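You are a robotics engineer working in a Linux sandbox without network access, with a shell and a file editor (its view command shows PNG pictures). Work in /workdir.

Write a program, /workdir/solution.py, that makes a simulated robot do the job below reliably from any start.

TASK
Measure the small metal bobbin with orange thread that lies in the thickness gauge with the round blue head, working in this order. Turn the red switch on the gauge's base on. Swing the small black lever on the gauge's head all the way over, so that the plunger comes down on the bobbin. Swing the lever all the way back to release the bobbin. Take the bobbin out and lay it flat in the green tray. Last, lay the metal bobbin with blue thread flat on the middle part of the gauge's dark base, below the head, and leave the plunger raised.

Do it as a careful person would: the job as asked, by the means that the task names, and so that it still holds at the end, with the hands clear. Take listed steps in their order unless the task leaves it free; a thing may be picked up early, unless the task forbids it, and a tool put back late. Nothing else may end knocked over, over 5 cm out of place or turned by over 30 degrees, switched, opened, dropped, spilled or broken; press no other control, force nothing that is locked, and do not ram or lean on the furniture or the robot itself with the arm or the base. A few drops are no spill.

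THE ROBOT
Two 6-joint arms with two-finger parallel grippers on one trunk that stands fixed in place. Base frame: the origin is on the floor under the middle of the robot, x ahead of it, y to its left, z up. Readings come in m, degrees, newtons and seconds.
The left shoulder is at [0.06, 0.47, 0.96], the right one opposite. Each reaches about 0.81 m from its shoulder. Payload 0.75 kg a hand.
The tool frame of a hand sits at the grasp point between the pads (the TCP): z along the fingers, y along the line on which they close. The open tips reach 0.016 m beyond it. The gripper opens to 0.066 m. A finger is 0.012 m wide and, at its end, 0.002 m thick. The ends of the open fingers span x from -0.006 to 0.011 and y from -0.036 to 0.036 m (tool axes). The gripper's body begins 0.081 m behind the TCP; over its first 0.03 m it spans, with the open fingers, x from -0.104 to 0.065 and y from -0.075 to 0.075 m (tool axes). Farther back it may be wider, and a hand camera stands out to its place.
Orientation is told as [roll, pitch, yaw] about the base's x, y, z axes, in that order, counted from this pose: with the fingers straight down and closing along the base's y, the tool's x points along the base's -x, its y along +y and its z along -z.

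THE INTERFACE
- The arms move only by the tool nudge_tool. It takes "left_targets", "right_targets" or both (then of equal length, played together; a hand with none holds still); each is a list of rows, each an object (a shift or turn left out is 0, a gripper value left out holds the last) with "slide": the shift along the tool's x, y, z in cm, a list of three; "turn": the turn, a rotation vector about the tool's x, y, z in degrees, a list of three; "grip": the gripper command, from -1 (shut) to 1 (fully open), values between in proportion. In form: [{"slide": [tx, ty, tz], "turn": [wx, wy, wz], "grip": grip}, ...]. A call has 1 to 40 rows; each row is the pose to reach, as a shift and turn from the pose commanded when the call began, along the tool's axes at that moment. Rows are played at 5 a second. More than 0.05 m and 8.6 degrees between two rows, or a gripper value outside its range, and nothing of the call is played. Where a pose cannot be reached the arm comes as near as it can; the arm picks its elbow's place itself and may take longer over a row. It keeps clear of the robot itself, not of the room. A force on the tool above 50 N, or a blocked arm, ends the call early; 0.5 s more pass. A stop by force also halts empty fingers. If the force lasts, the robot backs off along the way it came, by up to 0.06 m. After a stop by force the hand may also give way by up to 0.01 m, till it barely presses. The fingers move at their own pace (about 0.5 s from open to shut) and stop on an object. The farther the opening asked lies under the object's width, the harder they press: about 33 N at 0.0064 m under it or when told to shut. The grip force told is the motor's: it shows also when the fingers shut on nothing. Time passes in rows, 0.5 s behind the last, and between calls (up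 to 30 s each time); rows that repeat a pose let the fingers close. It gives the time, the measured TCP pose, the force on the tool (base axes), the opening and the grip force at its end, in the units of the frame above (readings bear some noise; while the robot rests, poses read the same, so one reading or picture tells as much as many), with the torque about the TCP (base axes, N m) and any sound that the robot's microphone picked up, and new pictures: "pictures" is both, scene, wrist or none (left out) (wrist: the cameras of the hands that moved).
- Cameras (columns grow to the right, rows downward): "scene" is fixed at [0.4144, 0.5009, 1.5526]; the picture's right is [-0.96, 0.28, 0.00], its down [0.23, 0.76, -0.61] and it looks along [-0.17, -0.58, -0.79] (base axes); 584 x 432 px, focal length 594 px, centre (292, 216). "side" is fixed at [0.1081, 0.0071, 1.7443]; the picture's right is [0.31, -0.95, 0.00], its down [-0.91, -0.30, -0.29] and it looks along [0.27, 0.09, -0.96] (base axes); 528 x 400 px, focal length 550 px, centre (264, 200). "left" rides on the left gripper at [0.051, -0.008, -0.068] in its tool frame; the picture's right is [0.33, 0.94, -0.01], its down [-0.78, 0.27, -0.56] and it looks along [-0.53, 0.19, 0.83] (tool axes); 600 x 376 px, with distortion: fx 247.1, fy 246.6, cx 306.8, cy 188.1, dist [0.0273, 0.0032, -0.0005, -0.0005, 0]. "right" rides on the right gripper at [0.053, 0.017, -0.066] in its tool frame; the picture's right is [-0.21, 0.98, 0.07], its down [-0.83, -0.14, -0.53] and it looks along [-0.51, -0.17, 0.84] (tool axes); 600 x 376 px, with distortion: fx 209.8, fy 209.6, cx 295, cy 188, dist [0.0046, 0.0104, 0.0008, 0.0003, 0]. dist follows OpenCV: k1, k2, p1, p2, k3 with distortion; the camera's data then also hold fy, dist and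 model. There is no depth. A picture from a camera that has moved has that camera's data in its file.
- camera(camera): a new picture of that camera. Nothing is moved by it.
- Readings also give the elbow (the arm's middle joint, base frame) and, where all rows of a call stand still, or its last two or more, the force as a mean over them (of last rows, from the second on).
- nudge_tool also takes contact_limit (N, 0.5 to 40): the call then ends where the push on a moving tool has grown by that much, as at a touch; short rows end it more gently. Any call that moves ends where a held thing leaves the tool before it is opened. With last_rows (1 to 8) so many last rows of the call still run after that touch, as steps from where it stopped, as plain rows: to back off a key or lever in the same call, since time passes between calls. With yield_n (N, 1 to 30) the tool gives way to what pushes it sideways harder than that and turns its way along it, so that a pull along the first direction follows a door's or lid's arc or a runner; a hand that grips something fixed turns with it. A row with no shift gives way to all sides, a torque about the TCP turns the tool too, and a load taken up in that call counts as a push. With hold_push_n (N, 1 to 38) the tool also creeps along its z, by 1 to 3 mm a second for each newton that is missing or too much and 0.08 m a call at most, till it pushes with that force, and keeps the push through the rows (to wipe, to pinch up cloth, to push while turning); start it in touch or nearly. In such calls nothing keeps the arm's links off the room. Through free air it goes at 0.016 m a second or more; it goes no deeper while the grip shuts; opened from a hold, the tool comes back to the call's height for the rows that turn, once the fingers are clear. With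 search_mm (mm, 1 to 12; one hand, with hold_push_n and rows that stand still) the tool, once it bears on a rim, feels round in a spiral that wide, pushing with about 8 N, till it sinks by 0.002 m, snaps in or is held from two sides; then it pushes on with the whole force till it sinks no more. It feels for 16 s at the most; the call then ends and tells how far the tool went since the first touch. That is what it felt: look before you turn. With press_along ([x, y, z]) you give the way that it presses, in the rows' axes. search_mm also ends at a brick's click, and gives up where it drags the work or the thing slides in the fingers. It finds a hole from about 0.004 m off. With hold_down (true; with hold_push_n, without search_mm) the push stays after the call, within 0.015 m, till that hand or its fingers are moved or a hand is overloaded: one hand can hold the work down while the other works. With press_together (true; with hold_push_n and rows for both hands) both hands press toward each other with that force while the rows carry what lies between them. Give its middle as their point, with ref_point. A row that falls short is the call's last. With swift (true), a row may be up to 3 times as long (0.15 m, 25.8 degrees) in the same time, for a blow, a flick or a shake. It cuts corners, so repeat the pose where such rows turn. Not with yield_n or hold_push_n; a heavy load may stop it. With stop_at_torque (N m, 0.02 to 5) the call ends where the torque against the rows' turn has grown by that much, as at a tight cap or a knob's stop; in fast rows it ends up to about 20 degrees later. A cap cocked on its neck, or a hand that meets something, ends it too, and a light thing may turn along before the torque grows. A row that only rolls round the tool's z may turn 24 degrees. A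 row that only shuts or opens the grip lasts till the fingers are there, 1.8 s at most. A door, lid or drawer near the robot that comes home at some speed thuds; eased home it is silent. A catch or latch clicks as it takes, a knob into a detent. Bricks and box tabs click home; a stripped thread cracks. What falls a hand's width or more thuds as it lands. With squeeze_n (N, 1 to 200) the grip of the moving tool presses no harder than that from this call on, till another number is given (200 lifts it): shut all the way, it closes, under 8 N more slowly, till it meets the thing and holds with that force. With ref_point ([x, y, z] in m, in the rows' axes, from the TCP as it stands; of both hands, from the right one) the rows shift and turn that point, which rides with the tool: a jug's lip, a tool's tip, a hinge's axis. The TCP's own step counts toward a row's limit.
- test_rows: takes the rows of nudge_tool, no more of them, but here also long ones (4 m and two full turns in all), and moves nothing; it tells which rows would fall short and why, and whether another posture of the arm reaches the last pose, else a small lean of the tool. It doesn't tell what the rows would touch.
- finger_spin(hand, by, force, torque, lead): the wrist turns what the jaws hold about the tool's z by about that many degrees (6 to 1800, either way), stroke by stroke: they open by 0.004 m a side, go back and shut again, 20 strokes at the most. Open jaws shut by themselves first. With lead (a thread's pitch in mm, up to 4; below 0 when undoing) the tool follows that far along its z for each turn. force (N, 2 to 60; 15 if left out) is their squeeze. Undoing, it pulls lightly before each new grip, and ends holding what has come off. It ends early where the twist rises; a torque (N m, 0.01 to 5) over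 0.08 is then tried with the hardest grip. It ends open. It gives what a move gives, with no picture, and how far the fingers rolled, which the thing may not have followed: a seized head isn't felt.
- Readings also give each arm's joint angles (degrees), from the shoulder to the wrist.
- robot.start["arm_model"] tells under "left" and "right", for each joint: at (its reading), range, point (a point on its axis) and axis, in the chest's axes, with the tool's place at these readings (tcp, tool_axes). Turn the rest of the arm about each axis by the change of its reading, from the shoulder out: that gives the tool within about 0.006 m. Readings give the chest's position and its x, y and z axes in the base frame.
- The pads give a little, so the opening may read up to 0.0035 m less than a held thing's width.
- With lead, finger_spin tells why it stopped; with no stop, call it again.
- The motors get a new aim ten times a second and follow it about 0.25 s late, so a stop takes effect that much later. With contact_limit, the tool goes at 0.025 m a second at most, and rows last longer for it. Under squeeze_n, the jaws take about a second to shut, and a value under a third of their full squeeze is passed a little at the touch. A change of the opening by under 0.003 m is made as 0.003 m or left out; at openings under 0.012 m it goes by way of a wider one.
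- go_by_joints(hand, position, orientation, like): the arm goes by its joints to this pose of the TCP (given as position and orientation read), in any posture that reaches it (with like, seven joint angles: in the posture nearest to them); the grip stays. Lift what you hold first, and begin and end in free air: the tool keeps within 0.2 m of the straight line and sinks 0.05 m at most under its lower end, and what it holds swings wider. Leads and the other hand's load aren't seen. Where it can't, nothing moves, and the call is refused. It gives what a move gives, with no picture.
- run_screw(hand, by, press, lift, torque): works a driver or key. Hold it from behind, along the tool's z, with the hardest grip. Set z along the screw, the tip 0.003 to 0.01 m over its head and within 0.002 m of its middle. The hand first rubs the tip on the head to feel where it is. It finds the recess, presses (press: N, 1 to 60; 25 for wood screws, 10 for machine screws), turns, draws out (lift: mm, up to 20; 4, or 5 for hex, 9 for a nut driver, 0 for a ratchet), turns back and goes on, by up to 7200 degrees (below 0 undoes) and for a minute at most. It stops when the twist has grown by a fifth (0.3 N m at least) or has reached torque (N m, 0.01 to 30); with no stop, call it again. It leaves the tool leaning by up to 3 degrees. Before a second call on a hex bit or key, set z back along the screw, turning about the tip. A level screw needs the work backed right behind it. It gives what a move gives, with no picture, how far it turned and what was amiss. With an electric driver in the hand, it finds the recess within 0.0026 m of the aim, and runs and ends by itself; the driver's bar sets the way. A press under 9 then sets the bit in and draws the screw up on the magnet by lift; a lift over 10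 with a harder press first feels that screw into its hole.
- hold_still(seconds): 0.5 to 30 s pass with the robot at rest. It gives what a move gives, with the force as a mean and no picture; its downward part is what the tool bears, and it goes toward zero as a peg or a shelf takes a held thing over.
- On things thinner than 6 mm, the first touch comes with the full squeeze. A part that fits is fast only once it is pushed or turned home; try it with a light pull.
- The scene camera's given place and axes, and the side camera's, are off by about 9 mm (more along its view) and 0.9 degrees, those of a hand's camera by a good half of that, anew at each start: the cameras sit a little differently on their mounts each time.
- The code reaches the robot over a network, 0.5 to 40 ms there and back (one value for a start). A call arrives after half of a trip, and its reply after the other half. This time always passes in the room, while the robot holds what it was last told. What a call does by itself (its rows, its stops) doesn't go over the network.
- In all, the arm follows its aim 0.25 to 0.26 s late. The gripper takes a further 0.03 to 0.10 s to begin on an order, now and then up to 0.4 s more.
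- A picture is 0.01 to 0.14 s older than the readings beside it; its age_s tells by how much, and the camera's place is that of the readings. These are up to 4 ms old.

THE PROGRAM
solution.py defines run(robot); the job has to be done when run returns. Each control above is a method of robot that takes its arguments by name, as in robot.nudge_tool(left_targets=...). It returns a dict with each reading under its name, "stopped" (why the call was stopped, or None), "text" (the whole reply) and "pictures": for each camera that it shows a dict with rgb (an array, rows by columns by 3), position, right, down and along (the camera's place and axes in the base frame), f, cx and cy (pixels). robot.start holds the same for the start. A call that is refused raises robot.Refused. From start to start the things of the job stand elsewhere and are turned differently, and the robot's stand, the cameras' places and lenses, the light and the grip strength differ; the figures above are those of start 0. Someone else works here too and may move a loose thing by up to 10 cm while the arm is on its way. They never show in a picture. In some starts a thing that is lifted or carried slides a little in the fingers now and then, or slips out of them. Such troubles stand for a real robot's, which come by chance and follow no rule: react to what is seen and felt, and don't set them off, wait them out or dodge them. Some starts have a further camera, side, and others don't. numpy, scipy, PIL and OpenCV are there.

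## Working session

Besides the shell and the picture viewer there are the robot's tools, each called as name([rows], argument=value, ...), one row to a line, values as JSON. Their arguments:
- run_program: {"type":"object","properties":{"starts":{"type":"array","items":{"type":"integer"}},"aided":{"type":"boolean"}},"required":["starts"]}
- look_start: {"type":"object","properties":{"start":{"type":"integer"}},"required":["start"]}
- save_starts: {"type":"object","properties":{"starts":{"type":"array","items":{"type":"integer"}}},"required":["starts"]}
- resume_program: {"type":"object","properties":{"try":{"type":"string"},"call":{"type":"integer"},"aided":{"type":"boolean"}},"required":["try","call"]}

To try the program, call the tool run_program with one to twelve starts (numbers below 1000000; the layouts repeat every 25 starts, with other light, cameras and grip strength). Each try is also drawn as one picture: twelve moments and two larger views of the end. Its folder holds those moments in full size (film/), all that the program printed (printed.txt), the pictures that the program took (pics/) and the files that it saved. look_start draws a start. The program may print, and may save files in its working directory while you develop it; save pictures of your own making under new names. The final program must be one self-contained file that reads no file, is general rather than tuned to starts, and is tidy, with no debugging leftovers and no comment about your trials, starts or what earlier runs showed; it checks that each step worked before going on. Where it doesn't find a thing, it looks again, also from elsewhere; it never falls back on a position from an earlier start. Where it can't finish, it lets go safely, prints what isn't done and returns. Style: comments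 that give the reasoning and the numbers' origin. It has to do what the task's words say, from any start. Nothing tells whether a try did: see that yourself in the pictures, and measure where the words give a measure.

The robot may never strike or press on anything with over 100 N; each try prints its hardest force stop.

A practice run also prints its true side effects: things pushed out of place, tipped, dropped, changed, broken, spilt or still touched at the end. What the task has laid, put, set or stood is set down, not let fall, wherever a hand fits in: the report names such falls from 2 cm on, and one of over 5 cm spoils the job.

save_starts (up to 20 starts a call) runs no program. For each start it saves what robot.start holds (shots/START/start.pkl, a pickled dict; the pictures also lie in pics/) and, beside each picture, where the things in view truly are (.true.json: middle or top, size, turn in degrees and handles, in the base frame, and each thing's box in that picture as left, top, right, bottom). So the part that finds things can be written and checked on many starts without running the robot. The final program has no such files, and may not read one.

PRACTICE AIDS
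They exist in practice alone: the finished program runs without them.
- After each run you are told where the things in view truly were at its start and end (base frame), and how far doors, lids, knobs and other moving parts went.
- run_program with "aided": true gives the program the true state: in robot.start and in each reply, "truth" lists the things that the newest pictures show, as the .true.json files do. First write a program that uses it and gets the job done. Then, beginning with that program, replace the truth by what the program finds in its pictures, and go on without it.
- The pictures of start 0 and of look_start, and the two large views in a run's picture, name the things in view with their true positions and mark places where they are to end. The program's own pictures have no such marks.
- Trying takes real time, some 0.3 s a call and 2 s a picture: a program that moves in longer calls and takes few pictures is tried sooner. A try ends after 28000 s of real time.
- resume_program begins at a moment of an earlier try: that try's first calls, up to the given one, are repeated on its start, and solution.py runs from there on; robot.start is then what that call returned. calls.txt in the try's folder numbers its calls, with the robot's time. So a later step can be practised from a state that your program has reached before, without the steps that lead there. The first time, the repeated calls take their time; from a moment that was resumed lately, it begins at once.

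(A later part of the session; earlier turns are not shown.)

```bash
cd /workdir && ls && wc -l src/*.py && cat build.sh && cat /tmp/p1.txt | head -120
```

```text
build.sh
cal2.py
cal3.py
dbg.py
dev.py
dev_far.py
dev_fault.py
dev_rim.py
ed.py
lib.py
lint.py
mkset.py
mont.py
old
ov.py
par.sh
pics
pv.py
replay.py
runs
short.py
shots
solution.py
src
start0
t_bob.py
t_cmd.py
t_cue.py
t_dist.py
t_find.py
t_gbj.py
t_hand.py
t_lag.py
t_lag2.py
t_lev.py
t_log.py
t_move.py
t_moved.py
t_ov.py
t_pl.py
t_pl2.py
t_plan.py
t_pry.py
t_rim.py
t_settle.py
t_short.py
t_thread.py
t_why.py
t_x.py
tab.py
   237 src/a_shapes.py
   754 src/b_vision.py
   328 src/c_arm.py
   318 src/d_plan.py
   410 src/e_job.py
  2047 total
#!/bin/bash
# usage: build.sh [dev-file]
cd /workdir; cat src/[a-e]_*.py > lib.py; cp lib.py solution.py
for f in "$@"; do cat $f >> solution.py; done
python3 -c "import ast;ast.parse(open('solution.py').read())"
python3 lint.py
1016 [640. 382.  -4.  96.] l1.3[30,-86,60,0]r6/10l25 l2.6[10,-59,60,0]r9/15l27 l2.8[-20,-37,60,180]r6/8l24 l2.9[-35,-14,52,180]r9/12l29 l3.6[-80,0,-30,0,90]r5/60l22 - l3.6[80,0,-20,0,90]r5/59l14 - Ol3.3[-10,56,57]r4/9l14 >l3.1[0,0,15,40,57]r3/23l22 n3z62x-63FLIP Bl5.2[-30,40,57]r85/18l27 >l1.9[0,0,-60,58,57]r1/7l18 n1z38x-48 33
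1017 [444. 162.   2. 107.] l1.5[30,-54,52,180]r12/21l33 l2.3[10,-59,60,0]r12/16l35 l3.0[40,-45,44,180]r13/12l31 l3.4[25,-30,44,180]r13/21l38 l3.7[-80,0,-20,0,90]r7/61l30 - l3.7[80,0,-10,0,90]r8/62l34 r0.6[28,0,50,0,-90]r11/16l11 Ol4.1[0,54,57]r4/14l49 >l3.3[0,2,-15,40,57]r4/22l20 n1z38x-63 Bl5.6[0,44,57]r46/13l35 >l3.8[0,0,0,52,57]r5/13l49 n1z34x-98 39
1018 [422. 173.   4. 102.] l2.1[45,-82,52,180]r11/18l24 l2.6[10,-59,60,0]r11/15l34 l3.4[55,-45,44,180]r12/16l20 l3.4[55,-30,44,180]r12/16l20 l3.7[-80,0,-20,0,90]r6/60l29 - l3.8[80,0,-10,0,90]r7/61l32 r1.1[24,0,40,0,-90]r12/27l11 Ol3.7[0,56,57]r4/11l45 >l2.7[0,0,-45,36,57]r4/19l13 n3z41x-68 Bl5.5[45,40,57]r43/18l47 >l3.0[0,0,0,54,57]r2/12l46 n1z35x-75 45
1019 [ 380. -111.   -4.   95.] r2.1[105,-110,52,0]r10/7l39 r3.0[85,-75,52,0]r10/19l41 r3.1[85,-45,52,0]r10/19l37 r3.1[85,-30,52,0]r10/19l35 l3.8[-76,0,-20,0,90]r5/18l23 r3.4[-76,0,0,0,90]r7/17l12 l2.8[80,0,-60,0,90]r9/45l34 r2.3[80,0,60,0,-90]r6/12l25 Or3.1[-20,54,26]r3/9l25 >r3.4[0,0,-60,40,57]r3/21l42 n3z93x-33 Br3.5[-15,32,57]r50/17l11 >r0.6[-1,0,0,52,26]r4/16l35 n1z33x-74 80
1020 [ 509. -130.    1.  101.] r2.7[45,-94,60,0]r11/15l15 r3.5[10,-67,52,180]r5/19l17 r3.6[-20,-37,52,180]r5/19l17 r3.6[-35,-22,52,180]r5/19l17 l2.7[-80,0,-70,0,90]r10/74l26 r3.6[-80,0,10,0,-90]r10/40l25 l2.8[80,0,-70,0,90]r10/77l23 r3.4[76,0,10,0,-90]r10/40l16 Or3.9[-20,54,57]r4/11l26 >r3.3[0,0,-60,36,57]r4/29l41 n3z36x-65 Br5.7[0,40,57]r39/18l19 >r3.0[0,0,-20,54,57]r2/12l27 n1z35x-59 47
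1021 [523.  69.  -3.  98.] l0.9[15,-30,52,180]r11/27l16 l2.2[10,-59,60,0]r10/15l17 r2.4[40,-33,52,180]r9/24l13 l3.0[25,-30,52,180]r11/26l9 l3.8[-80,0,-10,0,90]r6/53l32 r1.5[-62,-18,40,0,-90]r13/17l12 l3.7[80,0,-10,0,90]r6/61l20 r1.9[40,0,30,0,-90]r10/30l12 Ol2.5[0,60,57]r4/15l23 >l1.5[0,-2,-45,48,57]r4/13l5 n3z47x-61 Bl5.1[30,44,57]r78/17l37 >l3.1[0,0,0,56,57]r3/11l24 n1z36x-131 33
1022 [ 555. -517.    2.   92.] r2.6[45,-94,60,0]r9/15l27 r2.6[10,-59,60,0]r9/15l32 r3.4[-20,-33,52,180]r6/17l13 r3.4[-35,-18,52,180]r6/17l34 - r3.5[-80,0,-40,0,90]r6/52l13 - r3.6[80,0,-30,0,90]r4/56l20 Or3.8[-20,52,57]r3/13l25 >r2.8[0,0,0,32,57]r3/17l26 n3z52x-70FLIP Br6.2[0,52,57]r99/31l20 >r4.0[0,0,-20,52,57]r5/15l24 n1z37x-121 43
1023 [518.  80.   1.  97.] l1.0[15,-34,52,180]r11/28l16 l2.2[10,-59,60,0]r10/15l18 r2.7[40,-33,44,180]r11/20l13 l3.2[25,-30,44,180]r11/18l10 l3.8[-80,0,-10,0,90]r6/42l34 r0.8[-52,-24,40,0,-90]r15/19l16 l3.8[80,0,-10,0,90]r6/61l25 r1.9[40,0,30,0,-90]r10/31l12 Ol2.6[0,54,57]r4/10l26 RELAYl3.4[-3,-9,-30,40,57]r11/19l14 n2z48x-62 Or5.0[-15,40,57]r5/18l21 >r3.9[0,0,-45,40,57]r4/21l29 n1z36x-50 Bl4.8[0,40,57]r81/18l44 >l3.0[0,0,-10,54,57]r2/13l29 n1z37x-64 62
1024 [491.   3.   5.  97.] r1.4[45,-70,60,0]r10/26l13 r2.6[85,-75,60,0]r10/24l25 r2.7[85,-45,60,0]r10/24l25 r2.9[25,-30,52,180]r11/27l25 l3.9[-80,0,-20,0,90]r6/26l29 r3.1[-74,-6,20,0,-90]r12/30l16 l3.8[80,0,-20,0,90]r5/60l29 r2.6[64,0,20,0,-90]r11/30l16 Or3.7[-10,54,57]r4/10l12 >r3.5[0,0,-30,40,57]r4/23l36 n3z44x-62 Bl4.4[0,40,57]r100/17l43 >l2.9[0,0,0,54,57]r2/13l15 n1z41x-85 34
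1025 [448. -23.   3. 105.] r1.7[30,-78,52,180]r12/22l11 r3.2[10,-59,52,180]r12/22l10 r3.2[-20,-29,52,180]r12/22l10 r3.2[-35,-14,52,180]r12/22l10 l3.9[-80,0,-20,0,90]r7/61l28 r3.5[-80,0,30,0,-90]r12/24l28 l3.8[80,0,-20,0,90]r6/61l13 r3.3[76,0,30,0,-90]r12/26l18 Or4.0[-20,54,57]r4/12l19 >r3.3[0,0,-15,40,57]r3/22l51 n2z43x-56 Br5.2[45,40,57]r61/18l7 >r2.9[0,0,-30,48,57]r4/6l14 n1z33x-59 36
1026 [ 478. -260.   -9.   95.] r2.7[45,-94,60,0]r9/15l23 r3.4[10,-63,52,180]r7/18l29 r3.5[-20,-33,52,180]r7/18l29 r3.5[-35,-18,52,180]r7/18l29 - r3.5[-76,0,-10,0,90]r6/18l14 - r3.5[76,0,-10,0,90]r5/45l12 Or3.8[-10,54,57]r4/10l36 >r3.5[0,0,-45,40,57]r3/23l43 n4z48x-64 Br5.7[0,40,57]r37/18l29 >r3.0[0,0,-20,54,57]r2/13l34 n1z38x-63 37
1027 [510.   5.  -7.  92.] r0.8[15,-26,44,180]r10/18l11 r1.7[10,-19,44,180]r10/18l12 r2.6[115,-33,44,180]r10/8l12 r3.0[115,-30,44,180]r10/8l12 l3.8[-80,0,-10,0,90]r5/39l22 r3.5[-80,0,30,0,-90]r10/24l13 l3.7[76,0,-10,0,90]r5/29l18 r3.3[72,0,30,0,-90]r10/23l13 Or2.7[0,50,57]r3/6l4 >r3.6[0,0,0,40,57]r3/22l34 n1z44x-74 Bl4.4[15,40,57]r39/18l27 >l3.0[0,0,0,54,57]r2/13l15 n1z38x-68 43
1028 [ 504. -129.  -53.  105.] r2.2[135,-110,60,0]r12/12l28 r3.2[70,-75,52,180]r12/27l15 r3.4[55,-45,44,180]r12/16l30 r3.4[55,-30,44,180]r12/16l37 l-2.5[-32,0,0,74,0]r8/22l16 r3.6[-80,0,30,0,-90]r12/24l16 l1.8[32,0,-20,0,90]r7/64l10 r3.6[80,0,30,0,-90]r12/23l18 Ol2.5[-20,54,57]r4/12l9 RELAYl3.4[-3,-9,-30,40,57]r39/19l11 n2z48x-56 Or5.4[0,40,57]r32/18l37 >r4.0[0,0,-30,40,57]r4/21l33 n1z32x-50 Bl5.0[-15,52,57]r56/15l28 >l3.7[0,0,-20,56,57]r6/12l11 n1z33x-103 52
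1029 [385. -11.  -4. 105.] r2.1[30,-74,52,180]r12/25l12 r2.6[10,-59,44,180]r8/10l10 r3.2[-20,-25,52,180]r12/24l11 r3.3[25,-30,44,180]r12/19l39 l3.9[-80,0,-20,0,90]r7/61l44 r3.7[-80,0,20,0,-90]r12/29l14 l3.8[80,0,-20,0,90]r7/61l35 r3.6[80,0,30,0,-90]r12/21l26 Or4.0[0,56,57]r4/12l29 >r3.3[0,2,-45,40,57]r4/22l44 n2z40x-57 Bl4.4[-15,40,57]r10/18l49 >l2.9[0,0,0,54,57]r3/12l31 n2z34x-60 37
1030 [388.  45.   5.  96.] r1.5[45,-70,60,0]r10/21l11 r2.4[70,-75,60,0]r10/13l23 r2.8[55,-45,60,0]r10/21l29 r2.9[55,-30,60,0]r10/24l33 l3.9[-80,0,-20,0,90]r5/17l36 r3.6[-80,0,20,0,-90]r11/17l20 l3.7[80,0,-20,0,90]r5/23l43 r3.4[80,0,30,0,-90]r11/23l23 Or3.2[0,54,26]r4/11l17 >r3.3[0,0,-30,36,57]r3/20l40 n3z41x-33 Bl3.4[-120,40,57]r48/18l44 >l2.2[0,0,-80,56,57]r2/9l37 n1z43x-131 71
1031 [581.  59.   5. 103.] r0.8[30,-26,44,180]r12/18l12 r2.2[70,-67,52,0]r12/19l14 r2.7[70,-25,44,180]r12/17l11 r3.2[70,-22,44,180]r12/17l14 l3.8[-80,0,-20,0,90]r6/60l15 - l3.4[72,0,-20,0,90]r6/62l11 r1.4[20,0,20,0,-90]r12/55l12 Ol2.6[0,56,57]r4/11l17 RELAYl2.8[-3,-6,-30,40,57]r7/20l9 n2z40x-58 Or5.0[0,40,57]r13/18l22 >r3.9[0,0,-45,40,57]r4/18l21 n1z33x-50 Bl4.6[-75,40,57]r9/18l31 >l2.6[0,0,-10,54,57]r2/11l23 n3z35x-123FLIP 107
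1032 [450. -65. -23. 106.] r1.9[30,-62,44,180]r13/20l17 r2.4[10,-43,44,180]r13/20l16 r3.3[40,-45,44,180]r13/18l35 r3.4[40,-30,44,180]r13/18l41 l3.4[-80,0,-50,0,90]r10/69l22 r3.7[-80,0,30,0,-90]r12/24l29 l3.2[72,0,-50,0,90]r10/69l18 r3.6[80,0,30,0,-90]r12/25l21 Or4.5[0,54,57]r4/15l24 >r3.6[0,0,-15,40,57]r4/22l49 n1z41x-57 Br5.6[45,40,57]r31/15l13 >r3.3[0,0,-10,52,57]r3/15l18 n1z33x-73 25
1033 [607.  80.   4. 105.] l0.6[0,-26,52,180]r12/23l16 r2.0[70,-59,52,0]r12/19l8 r2.6[55,-41,52,0]r12/18l11 r2.9[55,-30,52,0]r12/18l16 l3.2[-80,0,-60,0,90]r10/74l37 - l3.1[80,0,-50,0,90]r10/69l16 - Ol3.0[0,54,57]r4/14l20 RELAYl3.1[-3,-6,-30,40,57]r7/19l12 n2z43x-58 Or5.1[0,40,57]r13/18l16 >r3.8[0,2,-15,32,57]r4/32l38 n1z33x-66 Bl5.2[0,40,57]r20/18l39 >l3.3[0,0,0,50,57]r4/10l20 n1z33x-64 54
1034 [ 468. -270.  -21.  108.] r2.7[30,-94,60,180]r4/14l15 r3.5[10,-71,52,180]r4/17l22 r3.6[-20,-41,52,180]r4/17l22 r3.6[-35,-26,52,180]r4/17l22 - r3.7[-80,0,20,0,-90]r13/33l47 - r3.6[80,0,20,0,-90]r13/32l44 Or4.4[-40,54,57]r4/16l27 >r3.4[0,0,-45,40,57]r4/21l33 n3z44x-72 Br5.9[0,40,57]r107/18l15 >r3.3[0,0,-20,52,57]r3/15l46 n1z33x-55 46
1035 [704. 524.  10.  97.] l0.5[0,-46,60,0]r10/17l22 l1.9[10,-67,60,0]r6/8l18 l2.5[-20,-25,60,0]r10/18l23 l2.7[-35,-18,60,180]r9/9l19 l3.1[-74,-6,-30,0,90]r7/61l17 - l2.7[64,0,-30,0,90]r6/60l18 - Ol3.4[-50,56,57]r3/9l15 >l3.0[0,0,-75,36,57]r4/18l15 n3z39x-126 Bl4.9[-30,40,57]r25/18l23 >l2.1[-1,0,10,50,57]r3/17l27 n2z41x-72FLIP 55
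1036 [ 712. -505.    2.   97.] r1.9[45,-94,60,0]r10/12l12 r2.0[10,-59,60,0]r10/12l19 r2.8[55,-37,44,180]r11/21l7 r3.3[-35,-22,52,180]r5/16l17 - r3.1[-74,-6,-30,0,90]r7/61l16 - r2.7[64,0,-30,0,90]r6/60l16 Or3.0[-30,54,57]r3/13l21 >r2.1[0,2,-45,40,57]r2/23l7 n3z38x-89 Br5.6[-15,40,57]r111/18l22 >r3.0[0,0,-40,52,57]r3/12l19 n1z36x-52 23
1037 [ 686. -383.   -5.   97.] r2.4[45,-94,60,0]r10/15l17 r2.5[70,-75,60,0]r10/20l16 r3.5[-20,-37,52,180]r5/16l13 r3.5[-35,-22,52,180]r5/16l13 - r3.2[-80,0,40,0,-90]r10/16l23 - r3.1[72,0,40,0,-90]r10/16l18 Or3.7[-20,54,57]r3/12l22 >r3.2[0,0,-60,36,57]r4/19l23 n4z42x-60 Br5.6[0,40,57]r93/18l11 >r2.8[0,0,-20,54,57]r2/13l23 n1z37x-61 35
1038 [ 385. -103.   -5.   97.] r2.6[45,-102,52,180]r5/9l17 r2.6[10,-59,44,180]r6/7l27 r3.0[55,-45,60,0]r10/18l25 r3.1[-35,-22,52,180]r5/11l19 l3.9[-80,0,-20,0,90]r6/22l25 r3.7[-80,0,20,0,-90]r11/22l34 l3.8[80,0,-20,0,90]r5/28l18 r3.6[80,0,20,0,-90]r11/28l40 Or3.5[-40,56,57]r3/9l13 >r3.0[0,0,-30,36,57]r4/23l49 n3z93x-95 Br5.3[-15,36,57]r14/14l16 >r2.8[0,0,-40,50,57]r2/10l17 n1z36x-51 53
1039 [575.  -4.  -2. 106.] r1.3[30,-46,44,180]r12/24l12 r1.9[10,-27,52,180]r12/32l13 r2.8[100,-45,44,180]r12/9l14 r3.3[25,-30,44,180]r12/23l21 l3.1[-80,0,-60,0,90]r11/74l25 r0.7[-68,-12,60,0,-90]r12/8l16 l3.1[76,0,-60,0,90]r11/74l15 r1.7[40,0,30,0,-90]r13/39l15 Or3.9[0,54,57]r4/13l8 >r3.5[0,2,-30,40,57]r4/22l36 n3z45x-70 Bl4.5[0,40,57]r12/18l34 >l3.2[0,0,0,52,57]r3/11l12 n1z33x-60 24
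1040 [ 413. -122.    0.  105.] r2.6[30,-94,60,180]r4/13l17 r3.5[10,-67,52,180]r6/19l28 r3.6[-20,-37,52,180]r6/19l28 r3.6[-35,-22,52,180]r6/19l28 l3.8[-80,0,-30,0,90]r8/61l16 r3.7[-80,0,20,0,-90]r12/31l45 l3.5[72,0,-30,0,90]r8/63l12 r3.6[80,0,20,0,-90]r12/31l40 Or4.0[0,56,57]r4/11l44 >r3.4[0,2,-15,40,57]r4/22l42 n2z49x-57 Br5.5[30,40,57]r66/17l32 >r2.8[0,0,-10,56,57]r2/13l42 n1z34x-73 28
1041 [637. 467.  -5. 106.] l2.1[45,-98,60,0]r10/13l37 l2.4[85,-75,36,180]r13/6l18 l3.2[-20,-41,60,180]r7/13l32 l3.3[-35,-26,60,180]r7/13l32 l3.2[-80,0,30,0,-90]r12/21l10 - l3.3[72,0,30,0,-90]r12/22l14 - Ol4.0[-20,56,57]r4/12l42 >l3.3[0,0,-45,40,57]r4/22l38 n4z50x-55 Bl5.6[-15,40,57]r27/18l36 >l2.7[0,0,-20,56,57]r2/14l43 n1z35x-56 26
1042 [417.  99.   3.  98.] l1.6[30,-70,60,0]r10/21l14 l2.6[10,-59,60,0]r10/15l25 l3.4[40,-45,44,180]r11/20l13 l3.4[40,-30,44,180]r11/21l13 l3.8[-80,0,-20,0,90]r6/20l37 r2.9[-80,0,40,0,-90]r10/14l14 l3.7[80,0,-10,0,90]r6/25l43 r2.4[72,0,40,0,-90]r11/15l10 Ol3.2[-90,56,57]r5/10l35 RELAYl2.9[0,-6,15,36,57]r15/27l12 n4z244x-23FLIP Ol5.2[15,40,57]r9/18l11 >l3.1[0,2,-45,36,57]r4/25l6 n2z57x-43 Bl4.9[60,40,57]r25/18l16 >l2.5[0,0,0,54,26]r2/16l33 n1z32x-103 109
1043 [401.  97.   4.  95.] l1.3[30,-70,60,0]r10/14l11 l2.3[10,-67,60,0]r5/9l21 l2.9[40,-45,44,180]r11/11l12 l3.1[40,-26,44,180]r11/14l12 l3.5[-72,0,-20,0,90]r5/27l40 r3.0[-72,0,30,0,-90]r11/24l7 l3.1[80,0,-60,0,90]r9/36l16 r2.8[76,0,40,0,-90]r9/20l19 Ol2.7[0,58,57]r4/11l29 >l2.2[0,-2,-45,44,57]r3/20l5 n3z40x-67 Bl4.3[-75,40,57]r40/16l24 >l1.8[0,0,-90,58,57]r2/6l32 n1z40x-87 39
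1044 [ 408. -180.   -4.   92.] r2.3[45,-98,60,0]r6/8l17 r2.9[70,-75,52,0]r10/20l33 r3.0[70,-45,52,0]r10/20l33 r3.1[70,-30,52,0]r10/21l30 l3.1[-72,0,-30,0,90]r5/16l7 r3.3[-72,0,-10,0,90]r5/15l13 l2.7[80,0,-70,0,90]r9/38l21 r2.9[80,0,0,0,-90]r7/10l34 Or3.3[-30,56,57]r3/8l25 >r3.3[0,0,-45,40,57]r3/22l40 n2z93x-68 Br5.2[-45,40,57]r40/18l9 >r2.6[0,0,-30,54,57]r2/10l27 n1z38x-60 43
1045 [510. -27.  -1. 106.] r1.6[30,-66,44,180]r12/18l15 r2.4[10,-47,44,180]r12/17l13 r2.9[115,-45,44,180]r12/9l23 r3.2[25,-30,44,180]r12/19l34 l3.5[-80,0,-30,0,90]r8/61l18 r2.7[-74,-6,30,0,-90]r14/24l10 l3.0[80,0,-60,0,90]r10/74l37 r2.2[60,0,30,0,-90]r12/25l19 Or3.9[0,56,57]r4/12l25 >r3.1[0,2,-60,36,57]r4/28l38 n2z40x-57 Br5.9[30,52,57]r84/18l17 >r3.8[0,0,-10,56,57]r5/13l20 n1z33x-126 29
1046 [567.  15.  -0.  93.] r0.4[45,-42,60,0]r10/22l11 r2.1[70,-67,60,0]r10/22l11 r2.5[70,-45,60,0]r10/22l16 r2.7[25,-22,52,180]r10/25l12 l3.6[-80,0,-10,0,90]r5/60l9 r1.9[-80,0,60,0,-90]r6/8l14 l3.2[76,0,-20,0,90]r5/55l12 r1.9[44,0,20,0,-90]r10/36l11 Ol2.1[-10,56,57]r3/8l11 RELAYl3.0[-6,-6,-30,40,57]r40/19l7 n1z37x-103 Or5.0[0,36,57]r41/35l22 >r4.0[0,0,-30,36,57]r4/30l27 n1z39x-100 Bl4.7[0,40,57]r87/18l29 >l2.6[0,0,-10,54,57]r2/9l11 n1z38x-67 75
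1047 [ 526. -559.    2.  101.] r2.6[45,-94,60,0]r11/15l30 r3.3[85,-75,44,180]r12/16l23 r3.5[85,-45,44,180]r12/16l23 r3.6[85,-30,44,180]r12/16l23 - r3.6[-80,0,-30,0,90]r6/60l20 - r3.7[80,0,-30,0,90]r6/47l22 Or4.0[-30,54,57]r3/15l38 >r2.9[0,2,-15,36,57]r4/17l31 n3z51x-96FLIP Br5.7[-30,40,57]r44/18l50 >r3.2[0,0,-40,48,57]r4/10l46 n1z34x-48 45
1048 [471.  85.  -3. 104.] l1.5[30,-50,44,180]r12/17l22 l2.1[10,-63,60,0]r10/13l30 r3.3[115,-45,44,180]r12/14l14 r3.5[115,-30,44,180]r12/14l14 l3.9[-80,0,-10,0,90]r7/62l39 r1.3[-56,-24,40,0,-90]r17/20l16 l3.8[80,0,-10,0,90]r7/62l27 r1.9[48,0,40,0,-90]r11/19l13 Ol2.8[0,60,57]r4/16l37 >l1.4[0,2,-75,52,57]r3/10l5 n2z56x-81FLIP Bl5.2[0,44,57]r50/14l43 >l3.5[0,0,-10,52,57]r4/11l42 n1z34x-89 27
1049 [508.  68.   4.  96.] l1.0[15,-38,52,180]r11/25l10 l2.3[10,-59,60,0]r10/15l12 r2.5[40,-41,44,180]r11/15l12 r3.0[25,-26,52,180]r11/27l13 l3.7[-80,0,-20,0,90]r5/36l32 r1.8[-62,-18,30,0,-90]r13/24l12 l3.8[80,0,-10,0,90]r6/56l31 r2.0[52,0,30,0,-90]r10/24l12 Ol2.6[0,54,57]r4/10l22 RELAYl3.9[-6,-6,-15,40,57]r43/23l18 n1z35x-103 Or5.0[0,40,57]r37/26l25 >r4.0[0,0,-15,36,57]r4/30l30 n1z37x-99 Bl5.0[0,40,57]r27/18l36 >l3.0[0,0,0,54,57]r2/13l22 n1z37x-66 61
1050 [429. 110.   2. 100.] l1.9[45,-66,44,180]r10/16l12 l2.6[10,-59,60,0]r7/15l29 l3.4[40,-45,44,180]r10/18l18 l3.4[40,-30,44,180]r10/19l18 l3.8[-80,0,-20,0,90]r6/44l37 r2.2[-68,-12,40,0,-90]r13/18l14 l3.7[80,0,-20,0,90]r6/50l33 r2.0[56,0,40,0,-90]r10/19l17 Ol4.0[0,54,57]r4/11l37 >l3.3[0,0,-30,40,57]r4/21l17 n3z41x-60 Bl5.5[60,40,57]r32/18l37 >l3.1[0,0,0,54,57]r2/14l37 n1z36x-103 28
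```

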